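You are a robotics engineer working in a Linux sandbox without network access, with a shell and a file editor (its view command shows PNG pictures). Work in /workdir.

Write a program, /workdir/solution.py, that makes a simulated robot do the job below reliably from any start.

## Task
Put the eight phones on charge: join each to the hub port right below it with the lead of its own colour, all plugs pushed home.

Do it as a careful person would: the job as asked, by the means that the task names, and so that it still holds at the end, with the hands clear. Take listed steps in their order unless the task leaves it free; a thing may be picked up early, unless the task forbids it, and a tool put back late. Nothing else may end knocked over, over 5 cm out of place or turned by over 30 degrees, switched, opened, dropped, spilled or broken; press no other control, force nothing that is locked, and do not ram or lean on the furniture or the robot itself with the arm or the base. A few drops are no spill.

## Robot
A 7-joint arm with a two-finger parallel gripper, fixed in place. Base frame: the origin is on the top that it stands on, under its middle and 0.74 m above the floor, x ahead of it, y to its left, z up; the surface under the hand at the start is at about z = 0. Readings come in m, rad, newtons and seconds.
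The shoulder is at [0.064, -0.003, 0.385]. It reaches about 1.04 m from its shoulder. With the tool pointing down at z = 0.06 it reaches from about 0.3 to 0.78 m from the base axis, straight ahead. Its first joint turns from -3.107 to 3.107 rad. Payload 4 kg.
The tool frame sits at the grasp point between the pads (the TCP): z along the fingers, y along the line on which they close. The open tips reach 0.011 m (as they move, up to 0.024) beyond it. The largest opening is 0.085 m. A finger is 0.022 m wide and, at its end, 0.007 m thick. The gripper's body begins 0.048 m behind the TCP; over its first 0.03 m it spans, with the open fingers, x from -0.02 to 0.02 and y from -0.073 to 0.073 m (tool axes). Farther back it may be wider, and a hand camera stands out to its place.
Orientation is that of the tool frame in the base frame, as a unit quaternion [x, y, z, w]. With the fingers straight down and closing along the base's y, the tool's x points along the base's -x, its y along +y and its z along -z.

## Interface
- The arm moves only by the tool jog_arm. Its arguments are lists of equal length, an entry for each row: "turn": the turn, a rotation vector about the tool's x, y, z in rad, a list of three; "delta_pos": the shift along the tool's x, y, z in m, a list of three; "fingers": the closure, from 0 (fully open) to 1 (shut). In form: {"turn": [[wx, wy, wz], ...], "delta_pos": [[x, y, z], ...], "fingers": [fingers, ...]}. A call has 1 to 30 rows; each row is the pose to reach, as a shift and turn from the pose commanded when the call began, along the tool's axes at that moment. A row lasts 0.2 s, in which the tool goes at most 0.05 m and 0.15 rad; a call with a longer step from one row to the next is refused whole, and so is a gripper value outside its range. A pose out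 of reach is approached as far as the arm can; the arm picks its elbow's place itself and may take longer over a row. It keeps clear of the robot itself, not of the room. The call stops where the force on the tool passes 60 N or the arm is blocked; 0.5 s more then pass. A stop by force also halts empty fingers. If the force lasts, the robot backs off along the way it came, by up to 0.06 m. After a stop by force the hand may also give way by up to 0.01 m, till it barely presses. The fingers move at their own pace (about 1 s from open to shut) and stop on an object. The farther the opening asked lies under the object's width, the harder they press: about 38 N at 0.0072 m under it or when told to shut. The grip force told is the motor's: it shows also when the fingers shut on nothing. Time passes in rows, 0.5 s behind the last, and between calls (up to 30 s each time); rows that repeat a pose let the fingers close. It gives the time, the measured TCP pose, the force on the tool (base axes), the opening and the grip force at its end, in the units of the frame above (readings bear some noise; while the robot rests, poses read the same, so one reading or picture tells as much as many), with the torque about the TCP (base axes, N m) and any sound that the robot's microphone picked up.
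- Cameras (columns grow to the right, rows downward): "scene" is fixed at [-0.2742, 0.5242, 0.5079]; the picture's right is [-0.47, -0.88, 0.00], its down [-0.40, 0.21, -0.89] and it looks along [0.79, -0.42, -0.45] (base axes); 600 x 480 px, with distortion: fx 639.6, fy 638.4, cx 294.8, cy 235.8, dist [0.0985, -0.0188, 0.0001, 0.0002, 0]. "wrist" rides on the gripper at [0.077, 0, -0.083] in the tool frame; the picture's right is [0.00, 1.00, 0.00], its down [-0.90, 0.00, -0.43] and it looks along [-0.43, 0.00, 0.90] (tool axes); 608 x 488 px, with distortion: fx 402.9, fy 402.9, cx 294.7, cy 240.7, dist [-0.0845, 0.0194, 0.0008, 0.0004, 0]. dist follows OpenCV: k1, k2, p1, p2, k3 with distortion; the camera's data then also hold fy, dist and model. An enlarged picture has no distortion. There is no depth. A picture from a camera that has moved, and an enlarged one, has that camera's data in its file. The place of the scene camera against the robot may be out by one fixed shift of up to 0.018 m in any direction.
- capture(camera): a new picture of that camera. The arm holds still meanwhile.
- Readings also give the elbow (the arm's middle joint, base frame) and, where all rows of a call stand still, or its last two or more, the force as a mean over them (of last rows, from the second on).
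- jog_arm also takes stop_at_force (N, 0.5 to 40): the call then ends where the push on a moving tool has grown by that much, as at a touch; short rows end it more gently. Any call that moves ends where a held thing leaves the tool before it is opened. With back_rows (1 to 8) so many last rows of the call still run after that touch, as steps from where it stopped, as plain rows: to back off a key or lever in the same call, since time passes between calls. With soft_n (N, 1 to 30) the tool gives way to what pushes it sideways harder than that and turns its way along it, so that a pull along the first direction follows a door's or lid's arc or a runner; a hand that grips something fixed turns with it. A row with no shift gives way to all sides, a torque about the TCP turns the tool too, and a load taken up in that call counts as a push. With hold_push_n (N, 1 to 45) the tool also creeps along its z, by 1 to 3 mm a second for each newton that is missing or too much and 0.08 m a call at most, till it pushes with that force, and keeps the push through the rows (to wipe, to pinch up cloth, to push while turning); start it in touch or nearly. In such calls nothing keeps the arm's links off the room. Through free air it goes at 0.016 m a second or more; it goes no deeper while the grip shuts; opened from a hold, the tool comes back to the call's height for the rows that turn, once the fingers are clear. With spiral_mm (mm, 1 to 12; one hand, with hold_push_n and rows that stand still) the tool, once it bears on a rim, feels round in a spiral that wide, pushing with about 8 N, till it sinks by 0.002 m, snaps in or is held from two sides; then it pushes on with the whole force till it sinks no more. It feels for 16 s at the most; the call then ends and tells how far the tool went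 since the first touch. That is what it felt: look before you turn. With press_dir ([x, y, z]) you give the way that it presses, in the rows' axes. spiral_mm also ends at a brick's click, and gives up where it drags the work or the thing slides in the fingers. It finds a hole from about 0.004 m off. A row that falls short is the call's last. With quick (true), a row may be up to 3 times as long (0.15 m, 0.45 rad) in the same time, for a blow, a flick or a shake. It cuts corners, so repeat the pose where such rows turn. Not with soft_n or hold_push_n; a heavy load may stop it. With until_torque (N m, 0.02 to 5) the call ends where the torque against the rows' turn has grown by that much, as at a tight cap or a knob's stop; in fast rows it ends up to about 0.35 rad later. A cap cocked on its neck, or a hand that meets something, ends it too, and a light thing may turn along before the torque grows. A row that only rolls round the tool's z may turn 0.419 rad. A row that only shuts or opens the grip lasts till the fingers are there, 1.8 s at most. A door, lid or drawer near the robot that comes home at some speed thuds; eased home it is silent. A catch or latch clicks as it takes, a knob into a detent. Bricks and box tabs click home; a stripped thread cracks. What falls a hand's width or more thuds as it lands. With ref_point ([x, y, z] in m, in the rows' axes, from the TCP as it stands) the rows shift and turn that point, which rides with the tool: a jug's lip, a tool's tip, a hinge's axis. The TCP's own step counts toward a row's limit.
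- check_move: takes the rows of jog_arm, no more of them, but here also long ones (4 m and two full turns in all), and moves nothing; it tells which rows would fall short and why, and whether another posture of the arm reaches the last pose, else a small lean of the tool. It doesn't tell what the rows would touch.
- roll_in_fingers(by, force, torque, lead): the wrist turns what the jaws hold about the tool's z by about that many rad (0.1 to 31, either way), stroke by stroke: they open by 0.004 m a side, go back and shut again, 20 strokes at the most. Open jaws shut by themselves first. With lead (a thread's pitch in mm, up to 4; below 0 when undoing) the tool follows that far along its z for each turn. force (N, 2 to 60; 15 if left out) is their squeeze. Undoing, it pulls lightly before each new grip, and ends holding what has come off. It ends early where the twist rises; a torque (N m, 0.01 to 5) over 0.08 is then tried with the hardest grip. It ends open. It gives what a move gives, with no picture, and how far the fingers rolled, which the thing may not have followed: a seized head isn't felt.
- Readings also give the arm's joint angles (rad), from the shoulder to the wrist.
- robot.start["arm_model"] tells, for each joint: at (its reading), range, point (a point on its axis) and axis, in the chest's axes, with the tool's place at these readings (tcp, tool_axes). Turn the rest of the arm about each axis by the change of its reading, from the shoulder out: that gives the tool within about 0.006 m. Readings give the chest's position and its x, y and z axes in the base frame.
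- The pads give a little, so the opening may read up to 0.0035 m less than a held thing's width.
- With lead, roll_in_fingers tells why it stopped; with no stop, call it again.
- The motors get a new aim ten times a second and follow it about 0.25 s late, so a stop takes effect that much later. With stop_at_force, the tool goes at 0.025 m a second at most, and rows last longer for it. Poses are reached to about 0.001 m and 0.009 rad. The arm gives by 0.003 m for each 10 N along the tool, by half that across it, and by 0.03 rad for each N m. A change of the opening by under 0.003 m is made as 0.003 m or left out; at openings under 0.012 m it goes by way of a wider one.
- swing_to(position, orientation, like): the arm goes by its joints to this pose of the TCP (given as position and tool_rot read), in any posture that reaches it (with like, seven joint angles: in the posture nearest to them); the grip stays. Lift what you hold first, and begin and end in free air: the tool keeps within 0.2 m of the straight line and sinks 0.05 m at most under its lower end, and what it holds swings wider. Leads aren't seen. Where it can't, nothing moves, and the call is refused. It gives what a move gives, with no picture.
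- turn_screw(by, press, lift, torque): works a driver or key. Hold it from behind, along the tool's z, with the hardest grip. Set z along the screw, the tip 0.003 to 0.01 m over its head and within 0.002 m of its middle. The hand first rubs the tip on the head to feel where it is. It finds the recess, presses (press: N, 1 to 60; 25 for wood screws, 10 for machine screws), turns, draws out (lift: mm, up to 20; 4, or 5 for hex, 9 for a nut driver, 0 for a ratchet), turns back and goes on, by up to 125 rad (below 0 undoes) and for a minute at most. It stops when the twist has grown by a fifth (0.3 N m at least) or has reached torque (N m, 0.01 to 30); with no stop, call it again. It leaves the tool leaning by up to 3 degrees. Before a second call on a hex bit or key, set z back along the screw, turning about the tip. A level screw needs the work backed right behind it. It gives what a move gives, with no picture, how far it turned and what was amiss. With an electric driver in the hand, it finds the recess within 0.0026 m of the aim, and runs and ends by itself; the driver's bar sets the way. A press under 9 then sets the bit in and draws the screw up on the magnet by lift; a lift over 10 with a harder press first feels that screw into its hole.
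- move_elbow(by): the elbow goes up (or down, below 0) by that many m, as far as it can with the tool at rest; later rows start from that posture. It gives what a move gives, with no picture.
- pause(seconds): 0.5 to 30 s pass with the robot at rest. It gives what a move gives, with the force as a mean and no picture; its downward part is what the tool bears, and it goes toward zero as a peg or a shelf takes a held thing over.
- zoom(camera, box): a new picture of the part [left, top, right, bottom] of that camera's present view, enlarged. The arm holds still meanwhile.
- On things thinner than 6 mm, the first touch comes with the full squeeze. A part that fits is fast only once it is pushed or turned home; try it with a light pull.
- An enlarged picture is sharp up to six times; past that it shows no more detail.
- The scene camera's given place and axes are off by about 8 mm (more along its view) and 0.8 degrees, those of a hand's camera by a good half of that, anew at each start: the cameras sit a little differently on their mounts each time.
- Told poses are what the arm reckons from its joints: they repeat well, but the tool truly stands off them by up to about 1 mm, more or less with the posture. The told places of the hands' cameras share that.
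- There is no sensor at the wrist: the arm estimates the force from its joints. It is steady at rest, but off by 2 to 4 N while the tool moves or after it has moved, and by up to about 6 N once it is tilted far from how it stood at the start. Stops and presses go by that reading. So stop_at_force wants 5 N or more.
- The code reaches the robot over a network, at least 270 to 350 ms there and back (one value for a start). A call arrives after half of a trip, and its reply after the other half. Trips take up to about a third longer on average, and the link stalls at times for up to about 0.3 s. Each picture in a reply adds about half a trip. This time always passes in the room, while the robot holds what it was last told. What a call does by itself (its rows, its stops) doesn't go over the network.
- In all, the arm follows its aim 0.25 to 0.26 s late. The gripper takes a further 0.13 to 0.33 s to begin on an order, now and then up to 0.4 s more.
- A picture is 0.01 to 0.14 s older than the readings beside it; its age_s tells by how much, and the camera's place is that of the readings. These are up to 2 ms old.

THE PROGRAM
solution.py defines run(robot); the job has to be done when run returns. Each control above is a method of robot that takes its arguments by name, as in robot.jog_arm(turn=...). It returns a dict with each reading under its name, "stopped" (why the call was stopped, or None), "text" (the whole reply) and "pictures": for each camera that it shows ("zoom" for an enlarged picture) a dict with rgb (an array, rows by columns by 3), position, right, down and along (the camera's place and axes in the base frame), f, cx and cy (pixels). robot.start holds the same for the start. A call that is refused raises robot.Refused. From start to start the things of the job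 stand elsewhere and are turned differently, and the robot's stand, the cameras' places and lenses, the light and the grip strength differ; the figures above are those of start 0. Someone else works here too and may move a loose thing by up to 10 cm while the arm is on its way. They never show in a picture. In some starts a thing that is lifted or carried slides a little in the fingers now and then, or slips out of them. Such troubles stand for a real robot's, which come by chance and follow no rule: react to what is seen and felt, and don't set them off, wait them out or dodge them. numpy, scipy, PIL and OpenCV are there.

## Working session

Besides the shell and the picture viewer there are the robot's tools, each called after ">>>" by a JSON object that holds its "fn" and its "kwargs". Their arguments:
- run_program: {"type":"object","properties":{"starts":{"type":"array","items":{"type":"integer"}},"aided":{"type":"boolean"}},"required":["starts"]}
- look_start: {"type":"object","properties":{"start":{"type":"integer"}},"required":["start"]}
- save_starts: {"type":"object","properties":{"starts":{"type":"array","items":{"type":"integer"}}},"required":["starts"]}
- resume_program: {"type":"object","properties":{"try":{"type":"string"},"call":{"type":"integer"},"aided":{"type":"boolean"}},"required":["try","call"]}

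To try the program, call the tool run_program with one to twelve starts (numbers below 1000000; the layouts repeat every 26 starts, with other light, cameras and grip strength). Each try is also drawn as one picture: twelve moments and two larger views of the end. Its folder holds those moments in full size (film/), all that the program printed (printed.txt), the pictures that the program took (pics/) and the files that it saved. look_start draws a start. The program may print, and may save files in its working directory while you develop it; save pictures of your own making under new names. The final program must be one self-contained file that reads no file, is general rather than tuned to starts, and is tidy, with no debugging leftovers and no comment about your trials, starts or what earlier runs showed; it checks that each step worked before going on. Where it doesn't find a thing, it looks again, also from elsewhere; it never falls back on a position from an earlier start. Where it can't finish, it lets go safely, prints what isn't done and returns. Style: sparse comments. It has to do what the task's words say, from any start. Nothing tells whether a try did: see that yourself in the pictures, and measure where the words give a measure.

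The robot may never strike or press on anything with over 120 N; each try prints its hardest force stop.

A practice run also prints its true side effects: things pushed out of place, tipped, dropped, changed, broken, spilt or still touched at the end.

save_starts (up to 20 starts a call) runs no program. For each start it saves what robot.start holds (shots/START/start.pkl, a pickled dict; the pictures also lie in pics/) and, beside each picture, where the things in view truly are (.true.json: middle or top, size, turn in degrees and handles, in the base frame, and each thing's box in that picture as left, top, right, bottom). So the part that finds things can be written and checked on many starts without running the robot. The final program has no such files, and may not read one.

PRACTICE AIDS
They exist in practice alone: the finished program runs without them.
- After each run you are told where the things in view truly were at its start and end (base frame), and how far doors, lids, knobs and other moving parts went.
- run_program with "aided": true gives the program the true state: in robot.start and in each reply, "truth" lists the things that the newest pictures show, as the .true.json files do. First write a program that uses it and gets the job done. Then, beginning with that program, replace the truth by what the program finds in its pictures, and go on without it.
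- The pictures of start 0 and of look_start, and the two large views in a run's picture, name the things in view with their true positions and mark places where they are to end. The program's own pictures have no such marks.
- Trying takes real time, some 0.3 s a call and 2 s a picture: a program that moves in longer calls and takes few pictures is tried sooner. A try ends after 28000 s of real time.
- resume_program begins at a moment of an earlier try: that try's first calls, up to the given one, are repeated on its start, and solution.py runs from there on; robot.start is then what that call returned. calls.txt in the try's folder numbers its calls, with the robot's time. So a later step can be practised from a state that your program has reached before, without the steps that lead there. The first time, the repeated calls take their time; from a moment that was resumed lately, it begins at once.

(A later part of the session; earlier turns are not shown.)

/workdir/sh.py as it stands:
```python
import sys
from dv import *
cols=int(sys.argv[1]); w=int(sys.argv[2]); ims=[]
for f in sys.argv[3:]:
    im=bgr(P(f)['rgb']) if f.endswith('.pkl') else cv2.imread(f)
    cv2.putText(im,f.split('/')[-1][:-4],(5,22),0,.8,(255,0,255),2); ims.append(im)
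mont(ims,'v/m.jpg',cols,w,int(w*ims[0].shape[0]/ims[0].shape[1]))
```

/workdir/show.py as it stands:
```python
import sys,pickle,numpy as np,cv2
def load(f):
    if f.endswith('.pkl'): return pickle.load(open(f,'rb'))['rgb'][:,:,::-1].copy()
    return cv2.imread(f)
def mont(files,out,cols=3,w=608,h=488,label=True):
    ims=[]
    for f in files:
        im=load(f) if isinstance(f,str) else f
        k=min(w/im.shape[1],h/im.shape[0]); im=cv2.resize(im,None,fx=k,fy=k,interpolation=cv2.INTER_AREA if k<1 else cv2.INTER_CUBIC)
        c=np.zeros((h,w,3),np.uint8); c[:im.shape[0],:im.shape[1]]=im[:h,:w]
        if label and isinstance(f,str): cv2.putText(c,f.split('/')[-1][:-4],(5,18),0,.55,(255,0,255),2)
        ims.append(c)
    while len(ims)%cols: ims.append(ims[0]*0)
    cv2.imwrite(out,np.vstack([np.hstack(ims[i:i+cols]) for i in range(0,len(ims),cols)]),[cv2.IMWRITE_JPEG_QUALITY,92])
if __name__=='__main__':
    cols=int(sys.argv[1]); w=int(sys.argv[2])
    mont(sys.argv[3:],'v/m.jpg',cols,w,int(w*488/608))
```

```bash
cd /workdir && cat src/e_job.py; cat src/dev.py
```

```text
# The job

FLUSH = 0.0004
MOST_OVERLAP = 0.016
MIDDLE = round(CABLE / CABLE_STEP / 2)
SCANS = (
    [(x, y, 0.25) for x, y in ((0.12, -0.37), (0.06, -0.22), (0.24, -0.22), (0.42, -0.22), (0.37, -0.37))],
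    [(x, y, 0.19) for y, way in ((-0.4, -1), (-0.27, 1), (-0.14, -1)) for x in (0.02, 0.17, 0.32, 0.47)[::way]],
)


def in_zone(points, k):
    """Which points lie where the k-th lead is laid while it is plugged in."""
    return (np.abs(points[..., 0] - k * PITCH - 0.04) < 0.07) & (points[..., 1] > -0.185)


def touching(one, other):
    gaps = np.linalg.norm(one.points[:, None] - other.points, axis=2) - one.radii[:, None] - other.radii
    return np.nonzero(gaps < -0.001)


def covers(one, other):
    mine, theirs = touching(one, other)
    return len(mine) > 0 and one.shown[mine].min() > other.shown[theirs].min()


def finger_room(plug, leads):
    """The room left between the opened fingers and whatever lies beside the plug or cable."""
    points = np.vstack([lead.points for lead in leads.values()])
    radii = np.concatenate([lead.radii for lead in leads.values()])
    across, along = np.abs((points - plug.centre[:2]) @ turn_z(plug.yaw)[:2, :2] + [0, 0.006]).T
    beside = across > 0.004
    outer = max(plug.kind.width + SLACK, 0.013) / 2 + FINGER_THICK
    gaps = np.hypot(np.maximum(across - outer, 0), np.maximum(along - FINGER_HALF, 0)) - radii
    return gaps[beside].min(initial=1.0)


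def turned_over(lead):
    """Whether the cable bends to the wrong side on its way from the wide plug to the small one."""
    steps = np.diff(lead.cable, axis=0)
    return wrap(np.diff(np.arctan2(steps[:, 1], steps[:, 0]))).sum() < -0.5


def side_by_side(lead):
    """Whether both plugs show, uncrossed, with the small one to the right of the wide one."""
    wide, small = lead.plugs.get(WIDE), lead.plugs.get(SMALL)
    return (wide and small and not turned_over(lead)
            and (small.centre - wide.centre) @ heading(wide.yaw - np.pi / 2) > 0.008)


def cord_at(cable, index):
    way = cable[index - 2] - cable[index + 2]
    return Plug(CORD, np.append(cable[index, :2], 0.002), np.arctan2(-way[0], way[1]))


class Job:
    def __init__(self, arm):
        self.arm = arm
        phone_ports, colours = survey(arm)
        self.seats = {(k, kind): seat(kind, ports[k]) for k in range(PORTS)
                      for kind, ports in ((WIDE, port_places(0)), (SMALL, phone_ports))}
        self.palette = Palette(colours)
        self.hand = Hand(arm, self.palette)
        self.table, self.standoffs = None, {}
        self.presses, self.unplugs, self.spreads = Counter(), Counter(), Counter()

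    def pending(self, k):
        """The plugs not yet home. One that has had a second, firm push gets a wider margin."""
        return [kind for kind in (WIDE, SMALL)
                if self.standoffs.get((k, kind), np.inf) > FLUSH * (2 if self.presses[k, kind] else 1)]

    def plugged(self, k):
        return [kind for kind in (WIDE, SMALL) if (k, kind) in self.standoffs]

    def avoid_all_but(self, k):
        """Keep the hand clear of the seated plugs, except for those of the k-th lead."""
        self.hand.obstacles = obstacles([self.seats[key] for key in self.standoffs if key[0] != k])

    def inspect(self, k):
        """See whether the plugs put into the k-th pair of ports are there, and how far they stand out."""
        arm = self.arm
        for kind in self.plugged(k):
            goal, spot = self.seats[k, kind], np.array([k * PITCH - 0.04, 0.03, 0.16])
            arm.set_opening(OPENING)
            if np.linalg.norm(arm.aim - spot) > 0.005:
                self.hand.go(spot, 0.0, 0.15)
            self.standoffs[k, kind] = standoff(Closeup(arm.zoom(goal.centre), self.palette, k), goal)
            if self.standoffs[k, kind] is None:
                del self.standoffs[k, kind]
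        note('inspect', k, [round(float(self.standoffs.get((k, kind), -1)) * 1000, 1) for kind in (WIDE, SMALL)])

    def scan(self):
        """Map the table, from more places if a loose lead does not show whole."""
        arm = self.arm
        doubtful = [k for k in range(PORTS) if not self.plugged(k)]
        self.hand.rise(0.22)
        arm.set_opening(OPENING)
        views, leads = [], {}
        for places in SCANS:
            for place in np.array(places):
                if not views:
                    arm.swing(place, 0.0, 0.15)
                arm.travel((place, 0.0, 0.15))
                views.append(arm.look())
            self.table = TableMap(views, self.palette)
            for k, lead in self.table.leads(doubtful).items():
                leads[k] = max(leads.get(k, lead), lead, key=lambda one: len(one.plugs) + one.support)
            note('scan', ' '.join('%d:%d/%.1f' % (k, len(lead.plugs), lead.support) for k, lead in leads.items()), picture(self.table, leads))
            doubtful = [k for k in doubtful if k not in leads or len(leads[k].plugs) < 2 or leads[k].support < 0.15]
            if not doubtful:
                break
        return leads

    def free_spot(self, k, now, leads, holds):
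        """Where the k-th lead can wait for its turn, as a frame at its bend, and whether to drag it there."""
        table, lead = self.table, leads[k]
        taken = (~table.wood).astype(np.uint8)
        for j in set(leads) - {k}:
            for pixel, radius in zip(table.pixels(leads[j].points), leads[j].radii):
                cv2.circle(taken, pixel.astype(int), int(radius / table.RES) + 2, 1, -1)
        room = cv2.distanceTransform(1 - taken, cv2.DIST_L2, 3) * table.RES
        narrow = grid([-0.033, 0, 0], 0.011 * X, 0.014 * Y, 7, 11).reshape(-1, 3)
        splayed = narrow * [1.7, 1, 1] + 0.02 * X
        start = lead.cable[MIDDLE] * [1, 1, 0]
        yaws = [plug.yaw for plug in lead.plugs.values()]
        trails = side_by_side(lead) and not self.unplugs[k] and max(abs(np.mean(yaws)), *np.abs(yaws) - 0.5) < 0.8

        def cost(points):
            crowding = np.mean(np.maximum(1 - read(room, table.pixels(points)) / 0.025, 0) ** 2)
            return 2 * crowding + sum(in_zone(points, j).any() for j in range(now, k + 1))

        options = []
        for yaw in (0.0, np.pi / 2):
            for bend in grid([0.06, -0.43, 0], 0.02 * X, 0.02 * Y, 23, 11).reshape(-1, 3):
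                spot, shift = Frame(bend, yaw), bend - start
                options.append((cost(spot.out(splayed)) + 0.3 + 0.01 * yaw + 0.02 * abs(bend[0] - 0.25), spot, False))
                if trails and not yaw and abs(shift[0]) < -0.7 * shift[1] - 0.03:
                    way = read(room, table.pixels(np.linspace(start, bend, 30)))
                    effort = 2 * np.mean(way < 0.012) + 0.5 * abs(shift[0]) - 0.1 * shift[1]
                    options.append((cost(spot.out(narrow)) + effort, spot, True))
        for _, spot, dragged in sorted(options, key=lambda option: option[0]):
            bend = Plug(CORD, spot.origin + 0.002 * Z, spot.yaw + np.pi / 2)
            wide = Plug(WIDE, spot.out([-0.02 if dragged else 0.03, 0.12, 0.004]), spot.yaw)
            if (self.hand.can_hold(bend, self.hand.tilt_for(holds[dragged]))
                    and self.hand.best_tilt(wide, self.seats[k, WIDE]) is not None):
                return spot, dragged
        raise Setback('there is no room to put a lead aside')

    def best_cord(self, cable, indices, leads):
        """The first of these places on a cable that has room for the fingers, or nearly so."""
        def cost(rank):
            cord = cords[rank]
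            return rank + 8000 * max(0.003 - finger_room(cord, leads), 0) + 4000 * self.table.overlap(cord)

        cords = [cord_at(cable, index) for index in indices]
        ranked = [cords[rank] for rank in sorted(range(len(cords)), key=cost)]
        return next((cord for cord in ranked if self.hand.best_tilt(cord) is not None), ranked[0])

    def park(self, k, now, leads):
        """Put a lead aside: dragged by its middle, or lifted off centre so that its plugs land apart."""
        hand, lead = self.hand, leads[k]
        holds = [self.best_cord(lead.cable, sorted(range(7, 48), key=lambda index: abs(index - aim)), leads)
                 for aim in (MIDDLE + 8, MIDDLE)]
        spot, dragged = self.free_spot(k, now, leads, holds)
        cord, self.unplugs[k], self.spreads[k] = holds[dragged], 0, 0
        note('park', k, 'drag' if dragged else 'lift', cord.centre, spot.origin, spot.yaw)
        hand.take_cord(k, cord, lead)
        if dragged:
            hand.drag(cord, (spot.origin - lead.cable[MIDDLE]) * [1, 1, 0])
        else:
            hand.move_by_bend(spot)

    def spread(self, k, leads):
        """Draw the small plug away from the wide one by its cable, to make room for a finger."""
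        hand = self.hand
        self.spreads[k] += 1
        cord = self.best_cord(leads[k].cable[::-1], range(5, 20), leads)
        note('park', k, 'spread', cord.centre, cord.yaw)
        hand.take_cord(k, cord, leads[k])
        hand.drag(cord, (0.015 + 0.015 * self.spreads[k]) * heading(cord.yaw - np.pi / 2))

    def can_take(self, k, plug):
        """Whether a plug can be taken and brought to its port past the lead's other, seated plug."""
        hand, others = self.hand, self.hand.obstacles
        hand.obstacles = np.vstack([others, obstacles([self.seats[k, WIDE if plug.kind is SMALL else SMALL]])])
        target = hand.within_grasp(plug, self.seats[k, plug.kind])
        hand.obstacles = others
        return target is not None and self.table.overlap(plug) < MOST_OVERLAP

    def first_plug(self, k, misses):
        """Clear the way for the k-th lead, or else plug it into the hub."""
        hand, goal = self.hand, self.seats[k, WIDE]
        leads = self.scan()
        if k not in leads:
            raise Setback('its lead is not to be seen')
        first = next((j for j in leads if j != k and in_zone(leads[j].points, k).any()), k)
        for _ in leads:
            first = next((j for j in leads if j != first and covers(leads[j], leads[first])), first)
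        wide, small = leads[k].plugs.get(WIDE), leads[k].plugs.get(SMALL)
        if (first != k or wide is None or misses % 3 == 2 or self.unplugs[k] > 1 or turned_over(leads[k])
                or self.table.overlap(wide) > MOST_OVERLAP or hand.best_tilt(wide, goal) is None):
            return self.park(first, k, leads)
        if (finger_room(wide, {k: leads[k]}) < 0.001 and self.spreads[k] < 3 and side_by_side(leads[k])
                and small.centre[1] > -0.36):
            return self.spread(k, leads)
        if finger_room(wide, leads) < 0.001:
            return self.park(k, k, leads)
        wide = hand.take(k, wide, goal)
        if (small and np.linalg.norm((wide.centre - goal.centre)[:2]) < 0.06 and abs(wide.yaw) < 0.5
                and self.can_take(k, small)):
            hand.lift_to_port(wide, goal)
        else:
            hand.lay_at_hub(goal)
        self.plug_in(k)

    def second_plug(self, k, kind):
        """Plug in the free end of a lead; if that cannot be got at, pull the other end out again."""
        arm, hand, goal = self.arm, self.hand, self.seats[k, kind]
        near, on_hub = np.array([[0.05, -0.075, 0.0], [0.01, 0.025, HUB_TOP]]) + k * PITCH * X
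        arm.set_opening(OPENING)
        for offset, yaw in (([-0.02, -0.04, 0.16], 0.0), ([0.02, -0.12, 0.17], 0.2), ([-0.06, -0.02, 0.15], -0.3),
                            ([0.06, -0.02, 0.15], 0.0)):
            hand.go(near + offset, yaw, 0.1)
            view = arm.look()
            plug = (find_plug(view, self.palette, k, kind, near, 0.12)
                    or find_plug(view, self.palette, k, kind, on_hub, 0.04))
            if plug:
                break
        if plug is None or not self.can_take(k, plug):
            note('EV cannot', plug and (plug.centre - k * PITCH * X, round(plug.yaw, 2)))
            return self.unplug(k, self.plugged(k)[0])
        self.avoid_all_but(None)
        hand.lift_to_port(hand.take(k, plug, goal), goal)
        self.plug_in(k)

    def take_plugged(self, k, kind):
        goal = self.seats[k, kind]
        self.avoid_all_but(k)
        self.hand.take_from_port(goal._replace(centre=goal.centre - self.standoffs[k, kind] * Y))

    def let_go(self, k):
        """Put a held plug down where it lies flat and is easy to take again."""
        if not set(self.plugged(k)) - {self.hand.held}:
            place, yaw = [0.01, -0.075, 0.0], 0.0
        elif self.hand.held is SMALL and self.arm.aim[2] > HUB_TOP:
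            place, yaw = [0.01, 0.015, HUB_TOP], 0.15
        else:
            place, yaw = [0.046, -0.092, 0.0], -0.55
        self.hand.let_go(Frame(place + k * PITCH * X, yaw))

    def unplug(self, k, kind):
        """Pull a plug out again, after those of the next lead. The first time, a lead is laid anew at once."""
        note('EV unplug', self.plugged(k + 1))
        in_the_way = self.plugged(k + 1)
        if in_the_way:
            k, kind = k + 1, in_the_way[-1]
        self.unplugs[k] += 1
        self.take_plugged(k, kind)
        self.hand.pull_out()
        if self.plugged(k) == [WIDE] and self.unplugs[k] == 1 and not in_the_way:
            self.hand.lay_at_hub(self.seats[k, WIDE])
            self.plug_in(k)
        else:
            self.let_go(k)
            self.inspect(k)

    def plug_in(self, k):
        hand, kind = self.hand, self.hand.held
        self.standoffs[k, kind], self.presses[k, kind] = kind.nose, 0
        if not hand.insert(self.seats[k, kind]):
            raise Setback('the plug did not go in')
        hand.release()
        self.inspect(k)

    def press_home(self, k, kind):
        note('EV press')
        self.presses[k, kind] += 1
        self.take_plugged(k, kind)
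        self.hand.push(self.hand.pose(self.seats[k, kind].centre)[0])
        self.hand.release()
        self.inspect(k)

    def step(self, k, misses):
        """Do the next thing that the k-th lead needs, after so many setbacks in a row."""
        kind, plugged = self.pending(k)[0], self.plugged(k)
        self.avoid_all_but(k)
        if not plugged:
            self.first_plug(k, misses)
        elif kind in plugged and self.presses[k, kind] < 3:
            self.press_home(k, kind)
        elif kind in plugged:
            self.unplug(k, kind)
        elif misses % 3 == 2:
            self.unplug(k, plugged[0])
        else:
            self.second_plug(k, kind)

    def connect(self, k):
        """Work on the k-th lead until both its plugs are seen to be home, or setbacks abound."""
        misses = 0
        for turn in range(24):
            try:
                if misses or not turn:
                    self.inspect(k)
                if not self.pending(k) or misses > 5:
                    return
                self.step(k, misses)
                misses = 0
            except (Setback, ValueError, self.arm.robot.Refused) as setback:
                note('SETBACK', k, setback, traceback.format_exc() if isinstance(setback, ValueError) else '')
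                misses += 1
                self.let_go(k)

    def work(self):
        """Take the phones in their order, going back to any whose plugs have come loose since."""
        tries = Counter()
        while True:
            todo = [k for k in range(PORTS) if self.pending(k) and tries[k] < 4]
            if todo:
                tries[todo[0]] += 1
                note('=== port', todo[0], self.arm.reading['clock'])
                self.connect(todo[0])
                self.inspect(todo[0] - 1)
                continue
            for k in reversed(range(PORTS)):
                self.inspect(k)
            if not any(self.pending(k) and tries[k] < 4 for k in range(PORTS)):
                return


def run(robot):
    arm, job = Arm(robot), None
    try:
        job = Job(arm)
        job.work()
    except (Trouble, Setback, robot.Refused) as trouble:
        print('Stopped:', trouble)
        if job:
            job.hand.let_go()
    arm.move(np.append(arm.aim[:2], max(arm.aim[2], 0.25)))
    undone = [k + 1 for k in range(PORTS) if not job or job.pending(k)]
    print(f'Not on charge: the phones at ports {undone}.' if undone else 'All phones are on charge.')


import pickle, time, traceback
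np.set_printoptions(precision=4, suppress=True, linewidth=200)
_LOG = []
def note(*a):
    if not _LOG: _LOG.append(open('log.txt', 'w'))
    print('[%d|%d]' % (Spy.calls, Spy.pics), *[('%.4f' % x if isinstance(x, (float, np.floating)) else x) for x in a], file=_LOG[0], flush=True)
class Spy:
    calls = 0; pics = 0; truth = None
    def __init__(s, robot): s._r = robot; s.start = robot.start; s.Refused = robot.Refused
    def __getattr__(s, name):
        def call(**kw):
            o = getattr(s._r, name)(**kw); Spy.calls += 1
            if o.get('truth'): Spy.truth = o['truth']
            if o.get('stopped') or 'heard' in o['text']: note('  !', name, o.get('stopped'), [l for l in o['text'].split('\n') if 'heard' in l])
            return o
        return call
def keep(arm, view, tag=''):
    Spy.pics += 1
    p = dict(view.picture); p['png'] = cv2.imencode('.jpg', p.pop('rgb')[:, :, ::-1], [cv2.IMWRITE_JPEG_QUALITY, 97, cv2.IMWRITE_JPEG_SAMPLING_FACTOR, cv2.IMWRITE_JPEG_SAMPLING_FACTOR_444])[1]
    p.update(frame=(arm.frame.origin, arm.frame.yaw), mount=arm.mount_error, truth=Spy.truth, width=arm.width)
    pickle.dump(p, open('p%03d.pkl' % Spy.pics, 'wb')); return view
_look = Arm.look
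Arm.look = lambda s, *a, **k: keep(s, _look(s, *a, **k))
_zoom = Arm.zoom
Arm.zoom = lambda s, *a, **k: keep(s, _zoom(s, *a, **k))
NAMES = 'red yellow blue white green purple orange black'.split()
def check(arm, k, plug, look=False):
    """error of a plug estimate against the truth, plug axes, mm"""
    if look and Spy.truth: arm.look()
    if plug is None or not Spy.truth or plug.kind is CORD: return ''
    ts = [t for t in Spy.truth if t['name'].startswith(plug.kind.name) and (k is None or NAMES[k] in t['name'])]
    if not ts: return 'no truth'
    t = min(ts, key=lambda t: np.linalg.norm(arm.frame.into(t['centre']) - plug.centre))
    yaw = wrap(np.radians(t['yaw']) - arm.frame.yaw)
    if np.linalg.norm(arm.frame.into(t['centre']) - plug.centre) > 0.04: return 'no truth'
    e = (arm.frame.into(t['centre']) - plug.centre) @ turn_z(plug.yaw) - (0.00025 * Y if plug.kind is WIDE else -0.001 * Y)
    return 'TRUE%s dyaw %.0f tilt %s' % (np.round(e * 1000, 1), np.degrees(wrap(yaw - plug.yaw)), t['tilt'])
def picture(tm, leads, k=1.0):
    im = np.clip(tm.rgb, 0, 255).astype(np.uint8)[:, :, ::-1].copy()
    px = lambda p: np.round((tm.pixels(p) + .5) * k).astype(np.int32)
    for l in leads.values():
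        for q, v in zip(px(l.cable), l.shown): cv2.circle(im, tuple(q), 1, (255, 255, 0) if v > .4 else (255, 0, 255), -1)
        for p in l.plugs.values():
            R = turn_z(p.yaw); w = p.kind.width / 2
            cv2.polylines(im, [px(p.centre + np.array([[-w, -.011, 0], [w, -.011, 0], [w, .011, 0], [0, .02, 0], [-w, .011, 0]]) @ R.T)], True, (255, 0, 255) if p.kind is WIDE else (255, 255, 0), 1)
    im = im[::-1].copy()
    for j, l in leads.items():
        for p in l.plugs.values():
            q = px(p.centre); cv2.putText(im, '%s%.0f' % ('RYBWGPOK'[j], p.score * 100), (q[0] - 14, im.shape[0] - q[1] - int(22 * k)), 0, .4, (0, 0, 0), 1)
    cv2.imwrite('map%03d.jpg' % Spy.pics, im); return 'map%03d' % Spy.pics
```

```bash
cd /workdir; cat lx.sh; grep -n "EV cannot\|EV unplug\|park\|=== port" runs/041_start311/log.txt | cut -c1-150 | tail -60
```

```text
#!/bin/bash
# lx.sh run from to
awk -F'[[|]' -v a=$2 -v b=$3 '$2+0>=a && $2+0<=b' runs/$1/log.txt | grep -v "shift\|before *$\|before no\|side True" | sed 's/np.float64//g; s/\([0-9]\.[0-9]\)000/\1/g; s/  */ /g' | cut -c1-${4:-150} | awk '$2=="push"{printf "%s/%s ", $4,$5; p=1; next} {if(p)print ""; p=0; print}'
615:[1299|357] === port 6 2149.4000
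653:[1366|376] === port 7 2254.0000
656:[1378|381] park 7 spread [ 0.4159 -0.3467  0.002 ] 0.1944
709:[1475|402] === port 6 2431.7000
712:[1478|404] EV cannot (array([0.0222, 0.0109, 0.0545]), 0.4)
713:[1478|404] EV unplug [Kind(name='wide', width=0.016, height=0.008, nose=0.0085, nose_width=0.012, nose_height=0.0045, opening=(0.0133, 0.0057)), K
719:[1492|407] EV cannot (array([0.0216, 0.0123, 0.0545]), 0.34)
720:[1492|407] EV unplug [Kind(name='wide', width=0.016, height=0.008, nose=0.0085, nose_width=0.012, nose_height=0.0045, opening=(0.0133, 0.0057))]
735:[1522|416] EV unplug []
749:[1547|419] EV cannot (array([ 0.0477, -0.0265,  0.0035]), 0.75)
750:[1547|419] EV unplug []
756:[1571|425] park 6 lift [ 0.4509 -0.1329  0.002 ] [ 0.24 -0.41  0.  ] 0.0000
760:[1594|431] park 7 lift [ 0.4867 -0.156   0.002 ] [ 0.24 -0.25  0.  ] 0.0000
779:[1644|443] EV cannot (array([ 0.0338, -0.0279,  0.0035]), 0.88)
780:[1644|443] EV unplug []
793:[1668|446] EV cannot (array([ 0.0388, -0.0308,  0.0035]), 0.8)
794:[1668|446] EV unplug []
800:[1692|452] park 6 lift [ 0.475  -0.0592  0.002 ] [ 0.34 -0.41  0.  ] 0.0000
826:[1757|464] EV cannot (array([ 0.0448, -0.0241,  0.0035]), 0.77)
827:[1757|464] EV unplug []
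840:[1781|467] EV cannot (array([ 0.0391, -0.0333,  0.0035]), 0.77)
841:[1781|467] EV unplug []
847:[1805|473] park 6 lift [ 0.4907 -0.0935  0.002 ] [ 0.32 -0.41  0.  ] 0.0000
866:[1856|485] EV cannot (array([ 0.0359, -0.0272,  0.0035]), 0.74)
867:[1856|485] EV unplug []
880:[1880|488] EV cannot (array([ 0.0404, -0.0282,  0.0035]), 0.65)
881:[1880|488] EV unplug []
887:[1904|494] park 6 lift [ 0.4779 -0.0599  0.002 ] [ 0.32 -0.41  0.  ] 0.0000
906:[1956|506] EV cannot (array([ 0.0395, -0.0276,  0.0035]), 0.68)
907:[1956|506] EV unplug []
920:[1980|509] EV cannot (array([ 0.0399, -0.028 ,  0.0035]), 0.68)
921:[1980|509] EV unplug []
927:[2004|515] park 6 lift [ 0.4937 -0.0917  0.002 ] [ 0.34 -0.41  0.  ] 0.0000
933:[2020|518] === port 6 3442.5000
951:[2059|529] EV cannot (array([ 0.0415, -0.0273,  0.0035]), 0.64)
952:[2059|529] EV unplug []
965:[2083|532] EV cannot (array([ 0.042 , -0.0255,  0.0035]), 0.65)
966:[2083|532] EV unplug []
972:[2107|538] park 6 lift [ 0.4924 -0.0963  0.002 ] [ 0.32 -0.41  0.  ] 0.0000
1001:[2174|557] EV unplug []
1014:[2198|560] EV cannot (array([ 0.0467, -0.0266,  0.0035]), 0.57)
1015:[2198|560] EV unplug []
1021:[2222|566] park 6 lift [ 0.4925 -0.0958  0.002 ] [ 0.34 -0.41  0.  ] 0.0000
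1040:[2273|578] EV cannot (array([ 0.0477, -0.0263,  0.0035]), 0.55)
1041:[2273|578] EV unplug []
1055:[2298|581] EV cannot (array([ 0.043 , -0.0282,  0.0035]), 0.61)
1056:[2298|581] EV unplug []
1062:[2322|587] park 6 lift [ 0.4919 -0.0944  0.002 ] [ 0.34 -0.41  0.  ] 0.0000
1082:[2374|599] EV cannot (array([ 0.0456, -0.0264,  0.0035]), 0.56)
1083:[2374|599] EV unplug []
1096:[2398|602] EV cannot (array([ 0.0454, -0.0279,  0.0035]), 0.58)
1097:[2398|602] EV unplug []
1103:[2422|608] park 6 lift [ 0.4897 -0.1079  0.002 ] [ 0.32 -0.41  0.  ] 0.0000
1129:[2486|620] EV cannot (array([ 0.0312, -0.0311,  0.0035]), 0.88)
1130:[2486|620] EV unplug []
1143:[2510|623] EV cannot (array([ 0.0462, -0.0313,  0.0035]), 0.59)
1144:[2510|623] EV unplug []
1150:[2534|629] park 6 lift [ 0.4912 -0.0977  0.002 ] [ 0.34 -0.41  0.  ] 0.0000
1169:[2585|641] EV cannot (array([ 0.0565, -0.0227,  0.0035]), 0.47)
1170:[2585|641] EV unplug []
```

```bash
cd /workdir && grep -h "EV cannot" runs/03[4-9]_start*/log.txt | cut -c1-150; for d in runs/03[4-9]_start*; do echo -n "$d:$(grep -c 'EV cannot' $d/log.txt) "; done; cat x7.py; cat lp.py
```

```text
[666|184] EV cannot (array([ 0.0132, -0.0168,  0.0035]), 0.45)
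[836|237] EV cannot (array([ 0.0237, -0.0241,  0.0035]), 0.28)
[474|132] EV cannot (array([-0.0341, -0.0406,  0.0035]), 1.28)
[500|141] EV cannot (array([ 0.    , -0.0175,  0.0035]), 0.65)
[320|92] EV cannot (array([-0.005 , -0.0221,  0.0035]), 0.76)
[648|178] EV cannot (array([-0.0323, -0.0602,  0.0035]), 1.61)
[727|198] EV cannot (array([ 0.0131, -0.052 ,  0.0035]), 0.93)
[923|254] EV cannot (array([ 0.0283, -0.0505,  0.0035]), 0.54)
[977|268] EV cannot (array([ 0.051 , -0.064 ,  0.0035]), -0.0)
[1053|288] EV cannot (array([ 0.0545, -0.063 ,  0.0035]), -0.0)
[1106|302] EV cannot (array([ 0.053 , -0.062 ,  0.0035]), 0.03)
[1181|322] EV cannot (array([ 0.0547, -0.064 ,  0.0035]), 0.06)
[1255|350] EV cannot (array([ 0.0532, -0.0655,  0.0035]), 0.05)
[1329|370] EV cannot (array([ 0.0548, -0.0631,  0.0035]), 0.1)
[1382|384] EV cannot (array([ 0.0547, -0.0663,  0.0035]), 0.04)
[1457|404] EV cannot (array([ 0.0472, -0.055 ,  0.0035]), 0.15)
[1546|420] EV cannot (array([ 0.0485, -0.0559,  0.0035]), 0.1)
[1621|440] EV cannot (array([ 0.0512, -0.0591,  0.0035]), 0.09)
[1676|454] EV cannot (array([ 0.0523, -0.0595,  0.0035]), 0.05)
[1751|474] EV cannot (array([ 0.0543, -0.0588,  0.0035]), 0.08)
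[1805|488] EV cannot (array([ 0.0535, -0.0605,  0.0035]), 0.06)
[1900|522] EV cannot (array([ 0.0527, -0.057 ,  0.0035]), 0.15)
[1954|536] EV cannot (array([ 0.0529, -0.0597,  0.0035]), 0.09)
[2029|556] EV cannot (array([ 0.0537, -0.061 ,  0.0035]), 0.05)
[2104|576] EV cannot (array([ 0.054 , -0.058 ,  0.0035]), 0.1)
[2256|614] EV cannot (array([ 0.0543, -0.0575,  0.0035]), 0.11)
[2310|628] EV cannot (array([ 0.0541, -0.0597,  0.0035]), 0.08)
[2385|648] EV cannot (array([ 0.0553, -0.06  ,  0.0035]), 0.07)
[2438|662] EV cannot (array([ 0.0542, -0.06  ,  0.0035]), 0.07)
[631|172] EV cannot (array([ 0.0244, -0.0251,  0.0035]), 0.48)
[438|124] EV cannot None
[815|229] EV cannot (array([ 0.0575, -0.0337,  0.0035]), -0.16)
[868|243] EV cannot (array([ 0.0626, -0.0607,  0.0035]), -0.35)
[969|275] EV cannot (array([-0.023 , -0.0467,  0.0035]), 1.23)
[423|123] EV cannot (array([ 0.0133, -0.0192,  0.0035]), 0.37)
[470|132] EV cannot (array([ 0.0044, -0.0191,  0.0035]), 0.62)
[515|138] EV cannot (array([-0.0209, -0.0299,  0.0035]), 0.99)
[1389|420] EV cannot None
[1471|433] EV cannot (array([ 0.0751, -0.0131,  0.0035]), -0.49)
[2176|666] EV cannot (array([ 0.0651, -0.0155,  0.0035]), -0.52)
[2227|678] EV cannot (array([ 0.0612, -0.0134,  0.0035]), -0.32)
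[2251|681] EV cannot (array([ 0.0628, -0.0171,  0.0035]), -0.27)
[2275|684] EV cannot (array([ 0.0709, -0.017 ,  0.0035]), -0.26)
[2363|703] EV cannot (array([ 0.067 , -0.017 ,  0.0035]), -0.35)
[2387|706] EV cannot (array([ 0.0719, -0.0171,  0.0035]), -0.34)
[2411|709] EV cannot (array([ 0.0681, -0.0151,  0.0035]), -0.29)
[2498|733] EV cannot (array([ 0.0678, -0.0178,  0.0035]), -0.25)
[2522|736] EV cannot (array([ 0.0576, -0.014 ,  0.0035]), -0.14)
[2546|739] EV cannot (array([ 0.073 , -0.0173,  0.0035]), -0.25)
[2631|757] EV cannot (array([ 0.0709, -0.0181,  0.0035]), -0.25)
[2657|761] EV cannot (array([ 0.0692, -0.0141,  0.0035]), -0.25)
[2683|765] EV cannot (array([ 0.0701, -0.0139,  0.0035]), -0.25)
[2751|779] EV cannot (array([ 0.0945, -0.0437,  0.0035]), 1.4)
runs/034_start208:2 runs/034_start211:1 runs/034_start215:0 runs/034_start217:0 runs/034_start218:0 runs/034_start221:0 runs/034_start224:0 runs/034_start226:0 runs/034_start227:0 runs/034_start230:1 runs/034_start231:0 runs/034_start232:0 runs/035_start230:0 runs/035_start261:0 runs/035_start262:1 runs/035_start264:0 runs/035_start266:24 runs/035_start271:1 runs/035_start272:4 runs/035_start274:0 runs/035_start275:0 runs/035_start277:0 runs/035_start280:0 runs/035_start285:0 runs/036_start231:1 runs/036_start261:0 runs/036_start266:0 runs/036_start272:0 runs/037_start292:1 runs/037_start296:0 runs/037_start297:0 runs/037_start298:0 runs/037_start303:0 runs/037_start304:0 runs/037_start305:0 runs/037_start306:0 runs/037_start308:1 runs/037_start309:0 runs/037_start310:0 runs/037_start311:16 runs/038_start0:0 runs/038_start303:0 runs/038_start311:0 runs/038_start4:0 runs/039_start266:0 runs/039_start272:0 runs/039_start303:0 runs/039_start304:0 runs/039_start305:0 runs/039_start311:0 # experiment: forced skew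 on small plugs, forced re-lay on some ports
_wg = Hand.within_grasp
def wg(self, plug, goal):
    if plug.kind is SMALL:
        k = int(round(goal.centre[0] / PITCH))
        if k < 7:
            t = plug._replace(yaw=plug.yaw + (-0.3 if k % 2 == 0 else 0.3))
            if self.best_tilt(t, goal) is not None: return t
    return _wg(self, plug, goal)
Hand.within_grasp = wg
_sp = Job.second_plug
def sp(self, k, kind):
    if k in (2, 4) and not self.unplugs[k]:
        near = np.array([k * PITCH + 0.05, -0.075, 0.0]); self.arm.set_opening(OPENING)
        self.hand.go(near + [-0.02, -0.04, 0.16], 0.0, 0.1)
        plug = find_plug(self.arm.look(), self.palette, k, kind, near, 0.12)
        note('EV forced', plug and (plug.centre - k * PITCH * X, round(plug.yaw, 2)))
        return self.unplug(k, WIDE)
    return _sp(self, k, kind)
Job.second_plug = sp
import cv2,glob,numpy as np,re,sys
ims=[]
for f in sorted(glob.glob('runs/%s_*/log.txt'%sys.argv[1])):
    pend=None
    for l in open(f):
        m=re.search(r'park (\d) (lift|drag) \[.*?\] \[(.*?)\] (\S+)',l)
        if m and m[2] in sys.argv[2:]: pend=(m[1],np.array(m[3].split(),float),float(m[4]))
        m=re.search(r' scan .* (map\d+)',l)
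        if m and pend:
            im=cv2.copyMakeBorder(cv2.imread(f[:-7]+m[1]+'.jpg'),200,200,200,200,0)
            c=pend[1][:2]+0.06*np.array([-np.sin(pend[2]),np.cos(pend[2])])
            x,y=int((c[0]+.16)*1000)+200,int(-c[1]*1000)+200
            im=im[y-110:y+110,x-110:x+130].copy(); cv2.putText(im,'%s k%s %s'%(f.split('start')[1][:3],pend[0],m[1][3:]),(3,14),0,.5,(255,0,0),1)
            ims.append(im); pend=None
ims+=[np.zeros_like(ims[0])]*(-len(ims)%8)
cv2.imwrite('v/m.jpg',np.vstack([np.hstack(ims[i:i+8]) for i in range(0,len(ims),8)]))
```

```bash
cd /workdir && python3 sh.py 3 560 runs/041_start311/p443.pkl runs/041_start311/p506.pkl runs/041_start311/p641.pkl runs/037_start311/p666.pkl runs/037_start311/p736.pkl runs/035_start272/p138.pkl; cat dv.py; cat ed.py; grep -n "=== port\|calib" runs/037_start311/log.txt | cut -c1-120
```

```text
import pickle,glob,sys,numpy as np,cv2,time
from show import mont
np.set_printoptions(precision=4,suppress=True,linewidth=200)
for f in sorted(glob.glob('/workdir/src/[a-z]_*.py')): exec(compile(open(f).read(),f,'exec'))
def note(*a): print(*a)
def P(f):
    p=pickle.load(open(f,'rb'))
    if 'png' in p: p['rgb']=cv2.imdecode(p.pop('png'),1)[:,:,::-1].copy()
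    return p
def V(f):
    p=P(f); return View(p,Frame(*p['frame']),p['mount'])
def bgr(im): return np.clip(im,0,255).astype(np.uint8)[:,:,::-1].copy()
SC=[]
NAMES='red yellow blue white green purple orange black'.split()
def palette_of(run):
    al=sorted(glob.glob(run+'/p0*.pkl'))[:40]
    i=[j for j,f in enumerate(al) if np.abs(pickle.load(open(f,'rb'))['mount']).max()>0][0]; last=P(al[i])
    return Palette(phone_colours([View(P(f),Frame(*last['frame']),last['mount']) for f in al[i-10:i]],port_places(np.zeros(3))[8:]))
def draw(tm,leads,k=1.0):
    im=cv2.resize(bgr(tm.rgb),None,fx=k,fy=k)
    px=lambda p: np.round((tm.pixels(p)+.5)*k).astype(np.int32)
    for l in leads.values():
        for q,v in zip(px(l.cable),l.shown): cv2.circle(im,tuple(q),1,(255,255,0) if v>.4 else (255,0,255),-1)
        for p in l.plugs.values():
            R=turn_z(p.yaw); w=p.kind.width/2
            cv2.polylines(im,[px(p.centre+np.array([[-w,-.011,0],[w,-.011,0],[w,.011,0],[0,.02,0],[-w,.011,0]])@R.T)],True,(255,0,255) if p.kind is WIDE else (255,255,0),1)
    im=im[::-1].copy()
    for j,l in leads.items():
        for p in l.plugs.values():
            q=px(p.centre); cv2.putText(im,'%s%.0f'%('RYBWGPOK'[j],p.score*100),(q[0]-14,im.shape[0]-q[1]-int(22*k)),0,.4,(0,0,0),1)
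    return im
import re
def sub(f,a,b,n=1):
    s=open(f).read(); assert s.count(a)>=1,('missing',a[:60]); assert n==0 or s.count(a)==n,('count',s.count(a),a[:60]); open(f,'w').write(s.replace(a,b))
def between(f,a,b,new):
    s=open(f).read(); i=s.index(a); j=len(s) if b is None else s.index(b,i+1); open(f,'w').write(s[:i]+new+s[j:])
3:[24|12] calib [-0.0063 -0.0014  0.0019  0.0075  0.0078  0.0007  0.2981  0.3509 -0.0002 -0.002   0.     -0.0001  0.0001
4:[24|12] === port 0 41.1000
40:[88|29] === port 1 139.2000
87:[220|64] === port 2 381.3000
121:[283|81] === port 3 480.8000
166:[391|110] === port 4 647.0000
204:[476|133] === port 5 791.1000
239:[540|150] === port 6 890.6000
282:[648|179] === port 7 1072.8000
384:[982|295] === port 7 1610.8000
533:[1379|415] === port 6 2259.7000
963:[2745|776] === port 7 4661.4000
```

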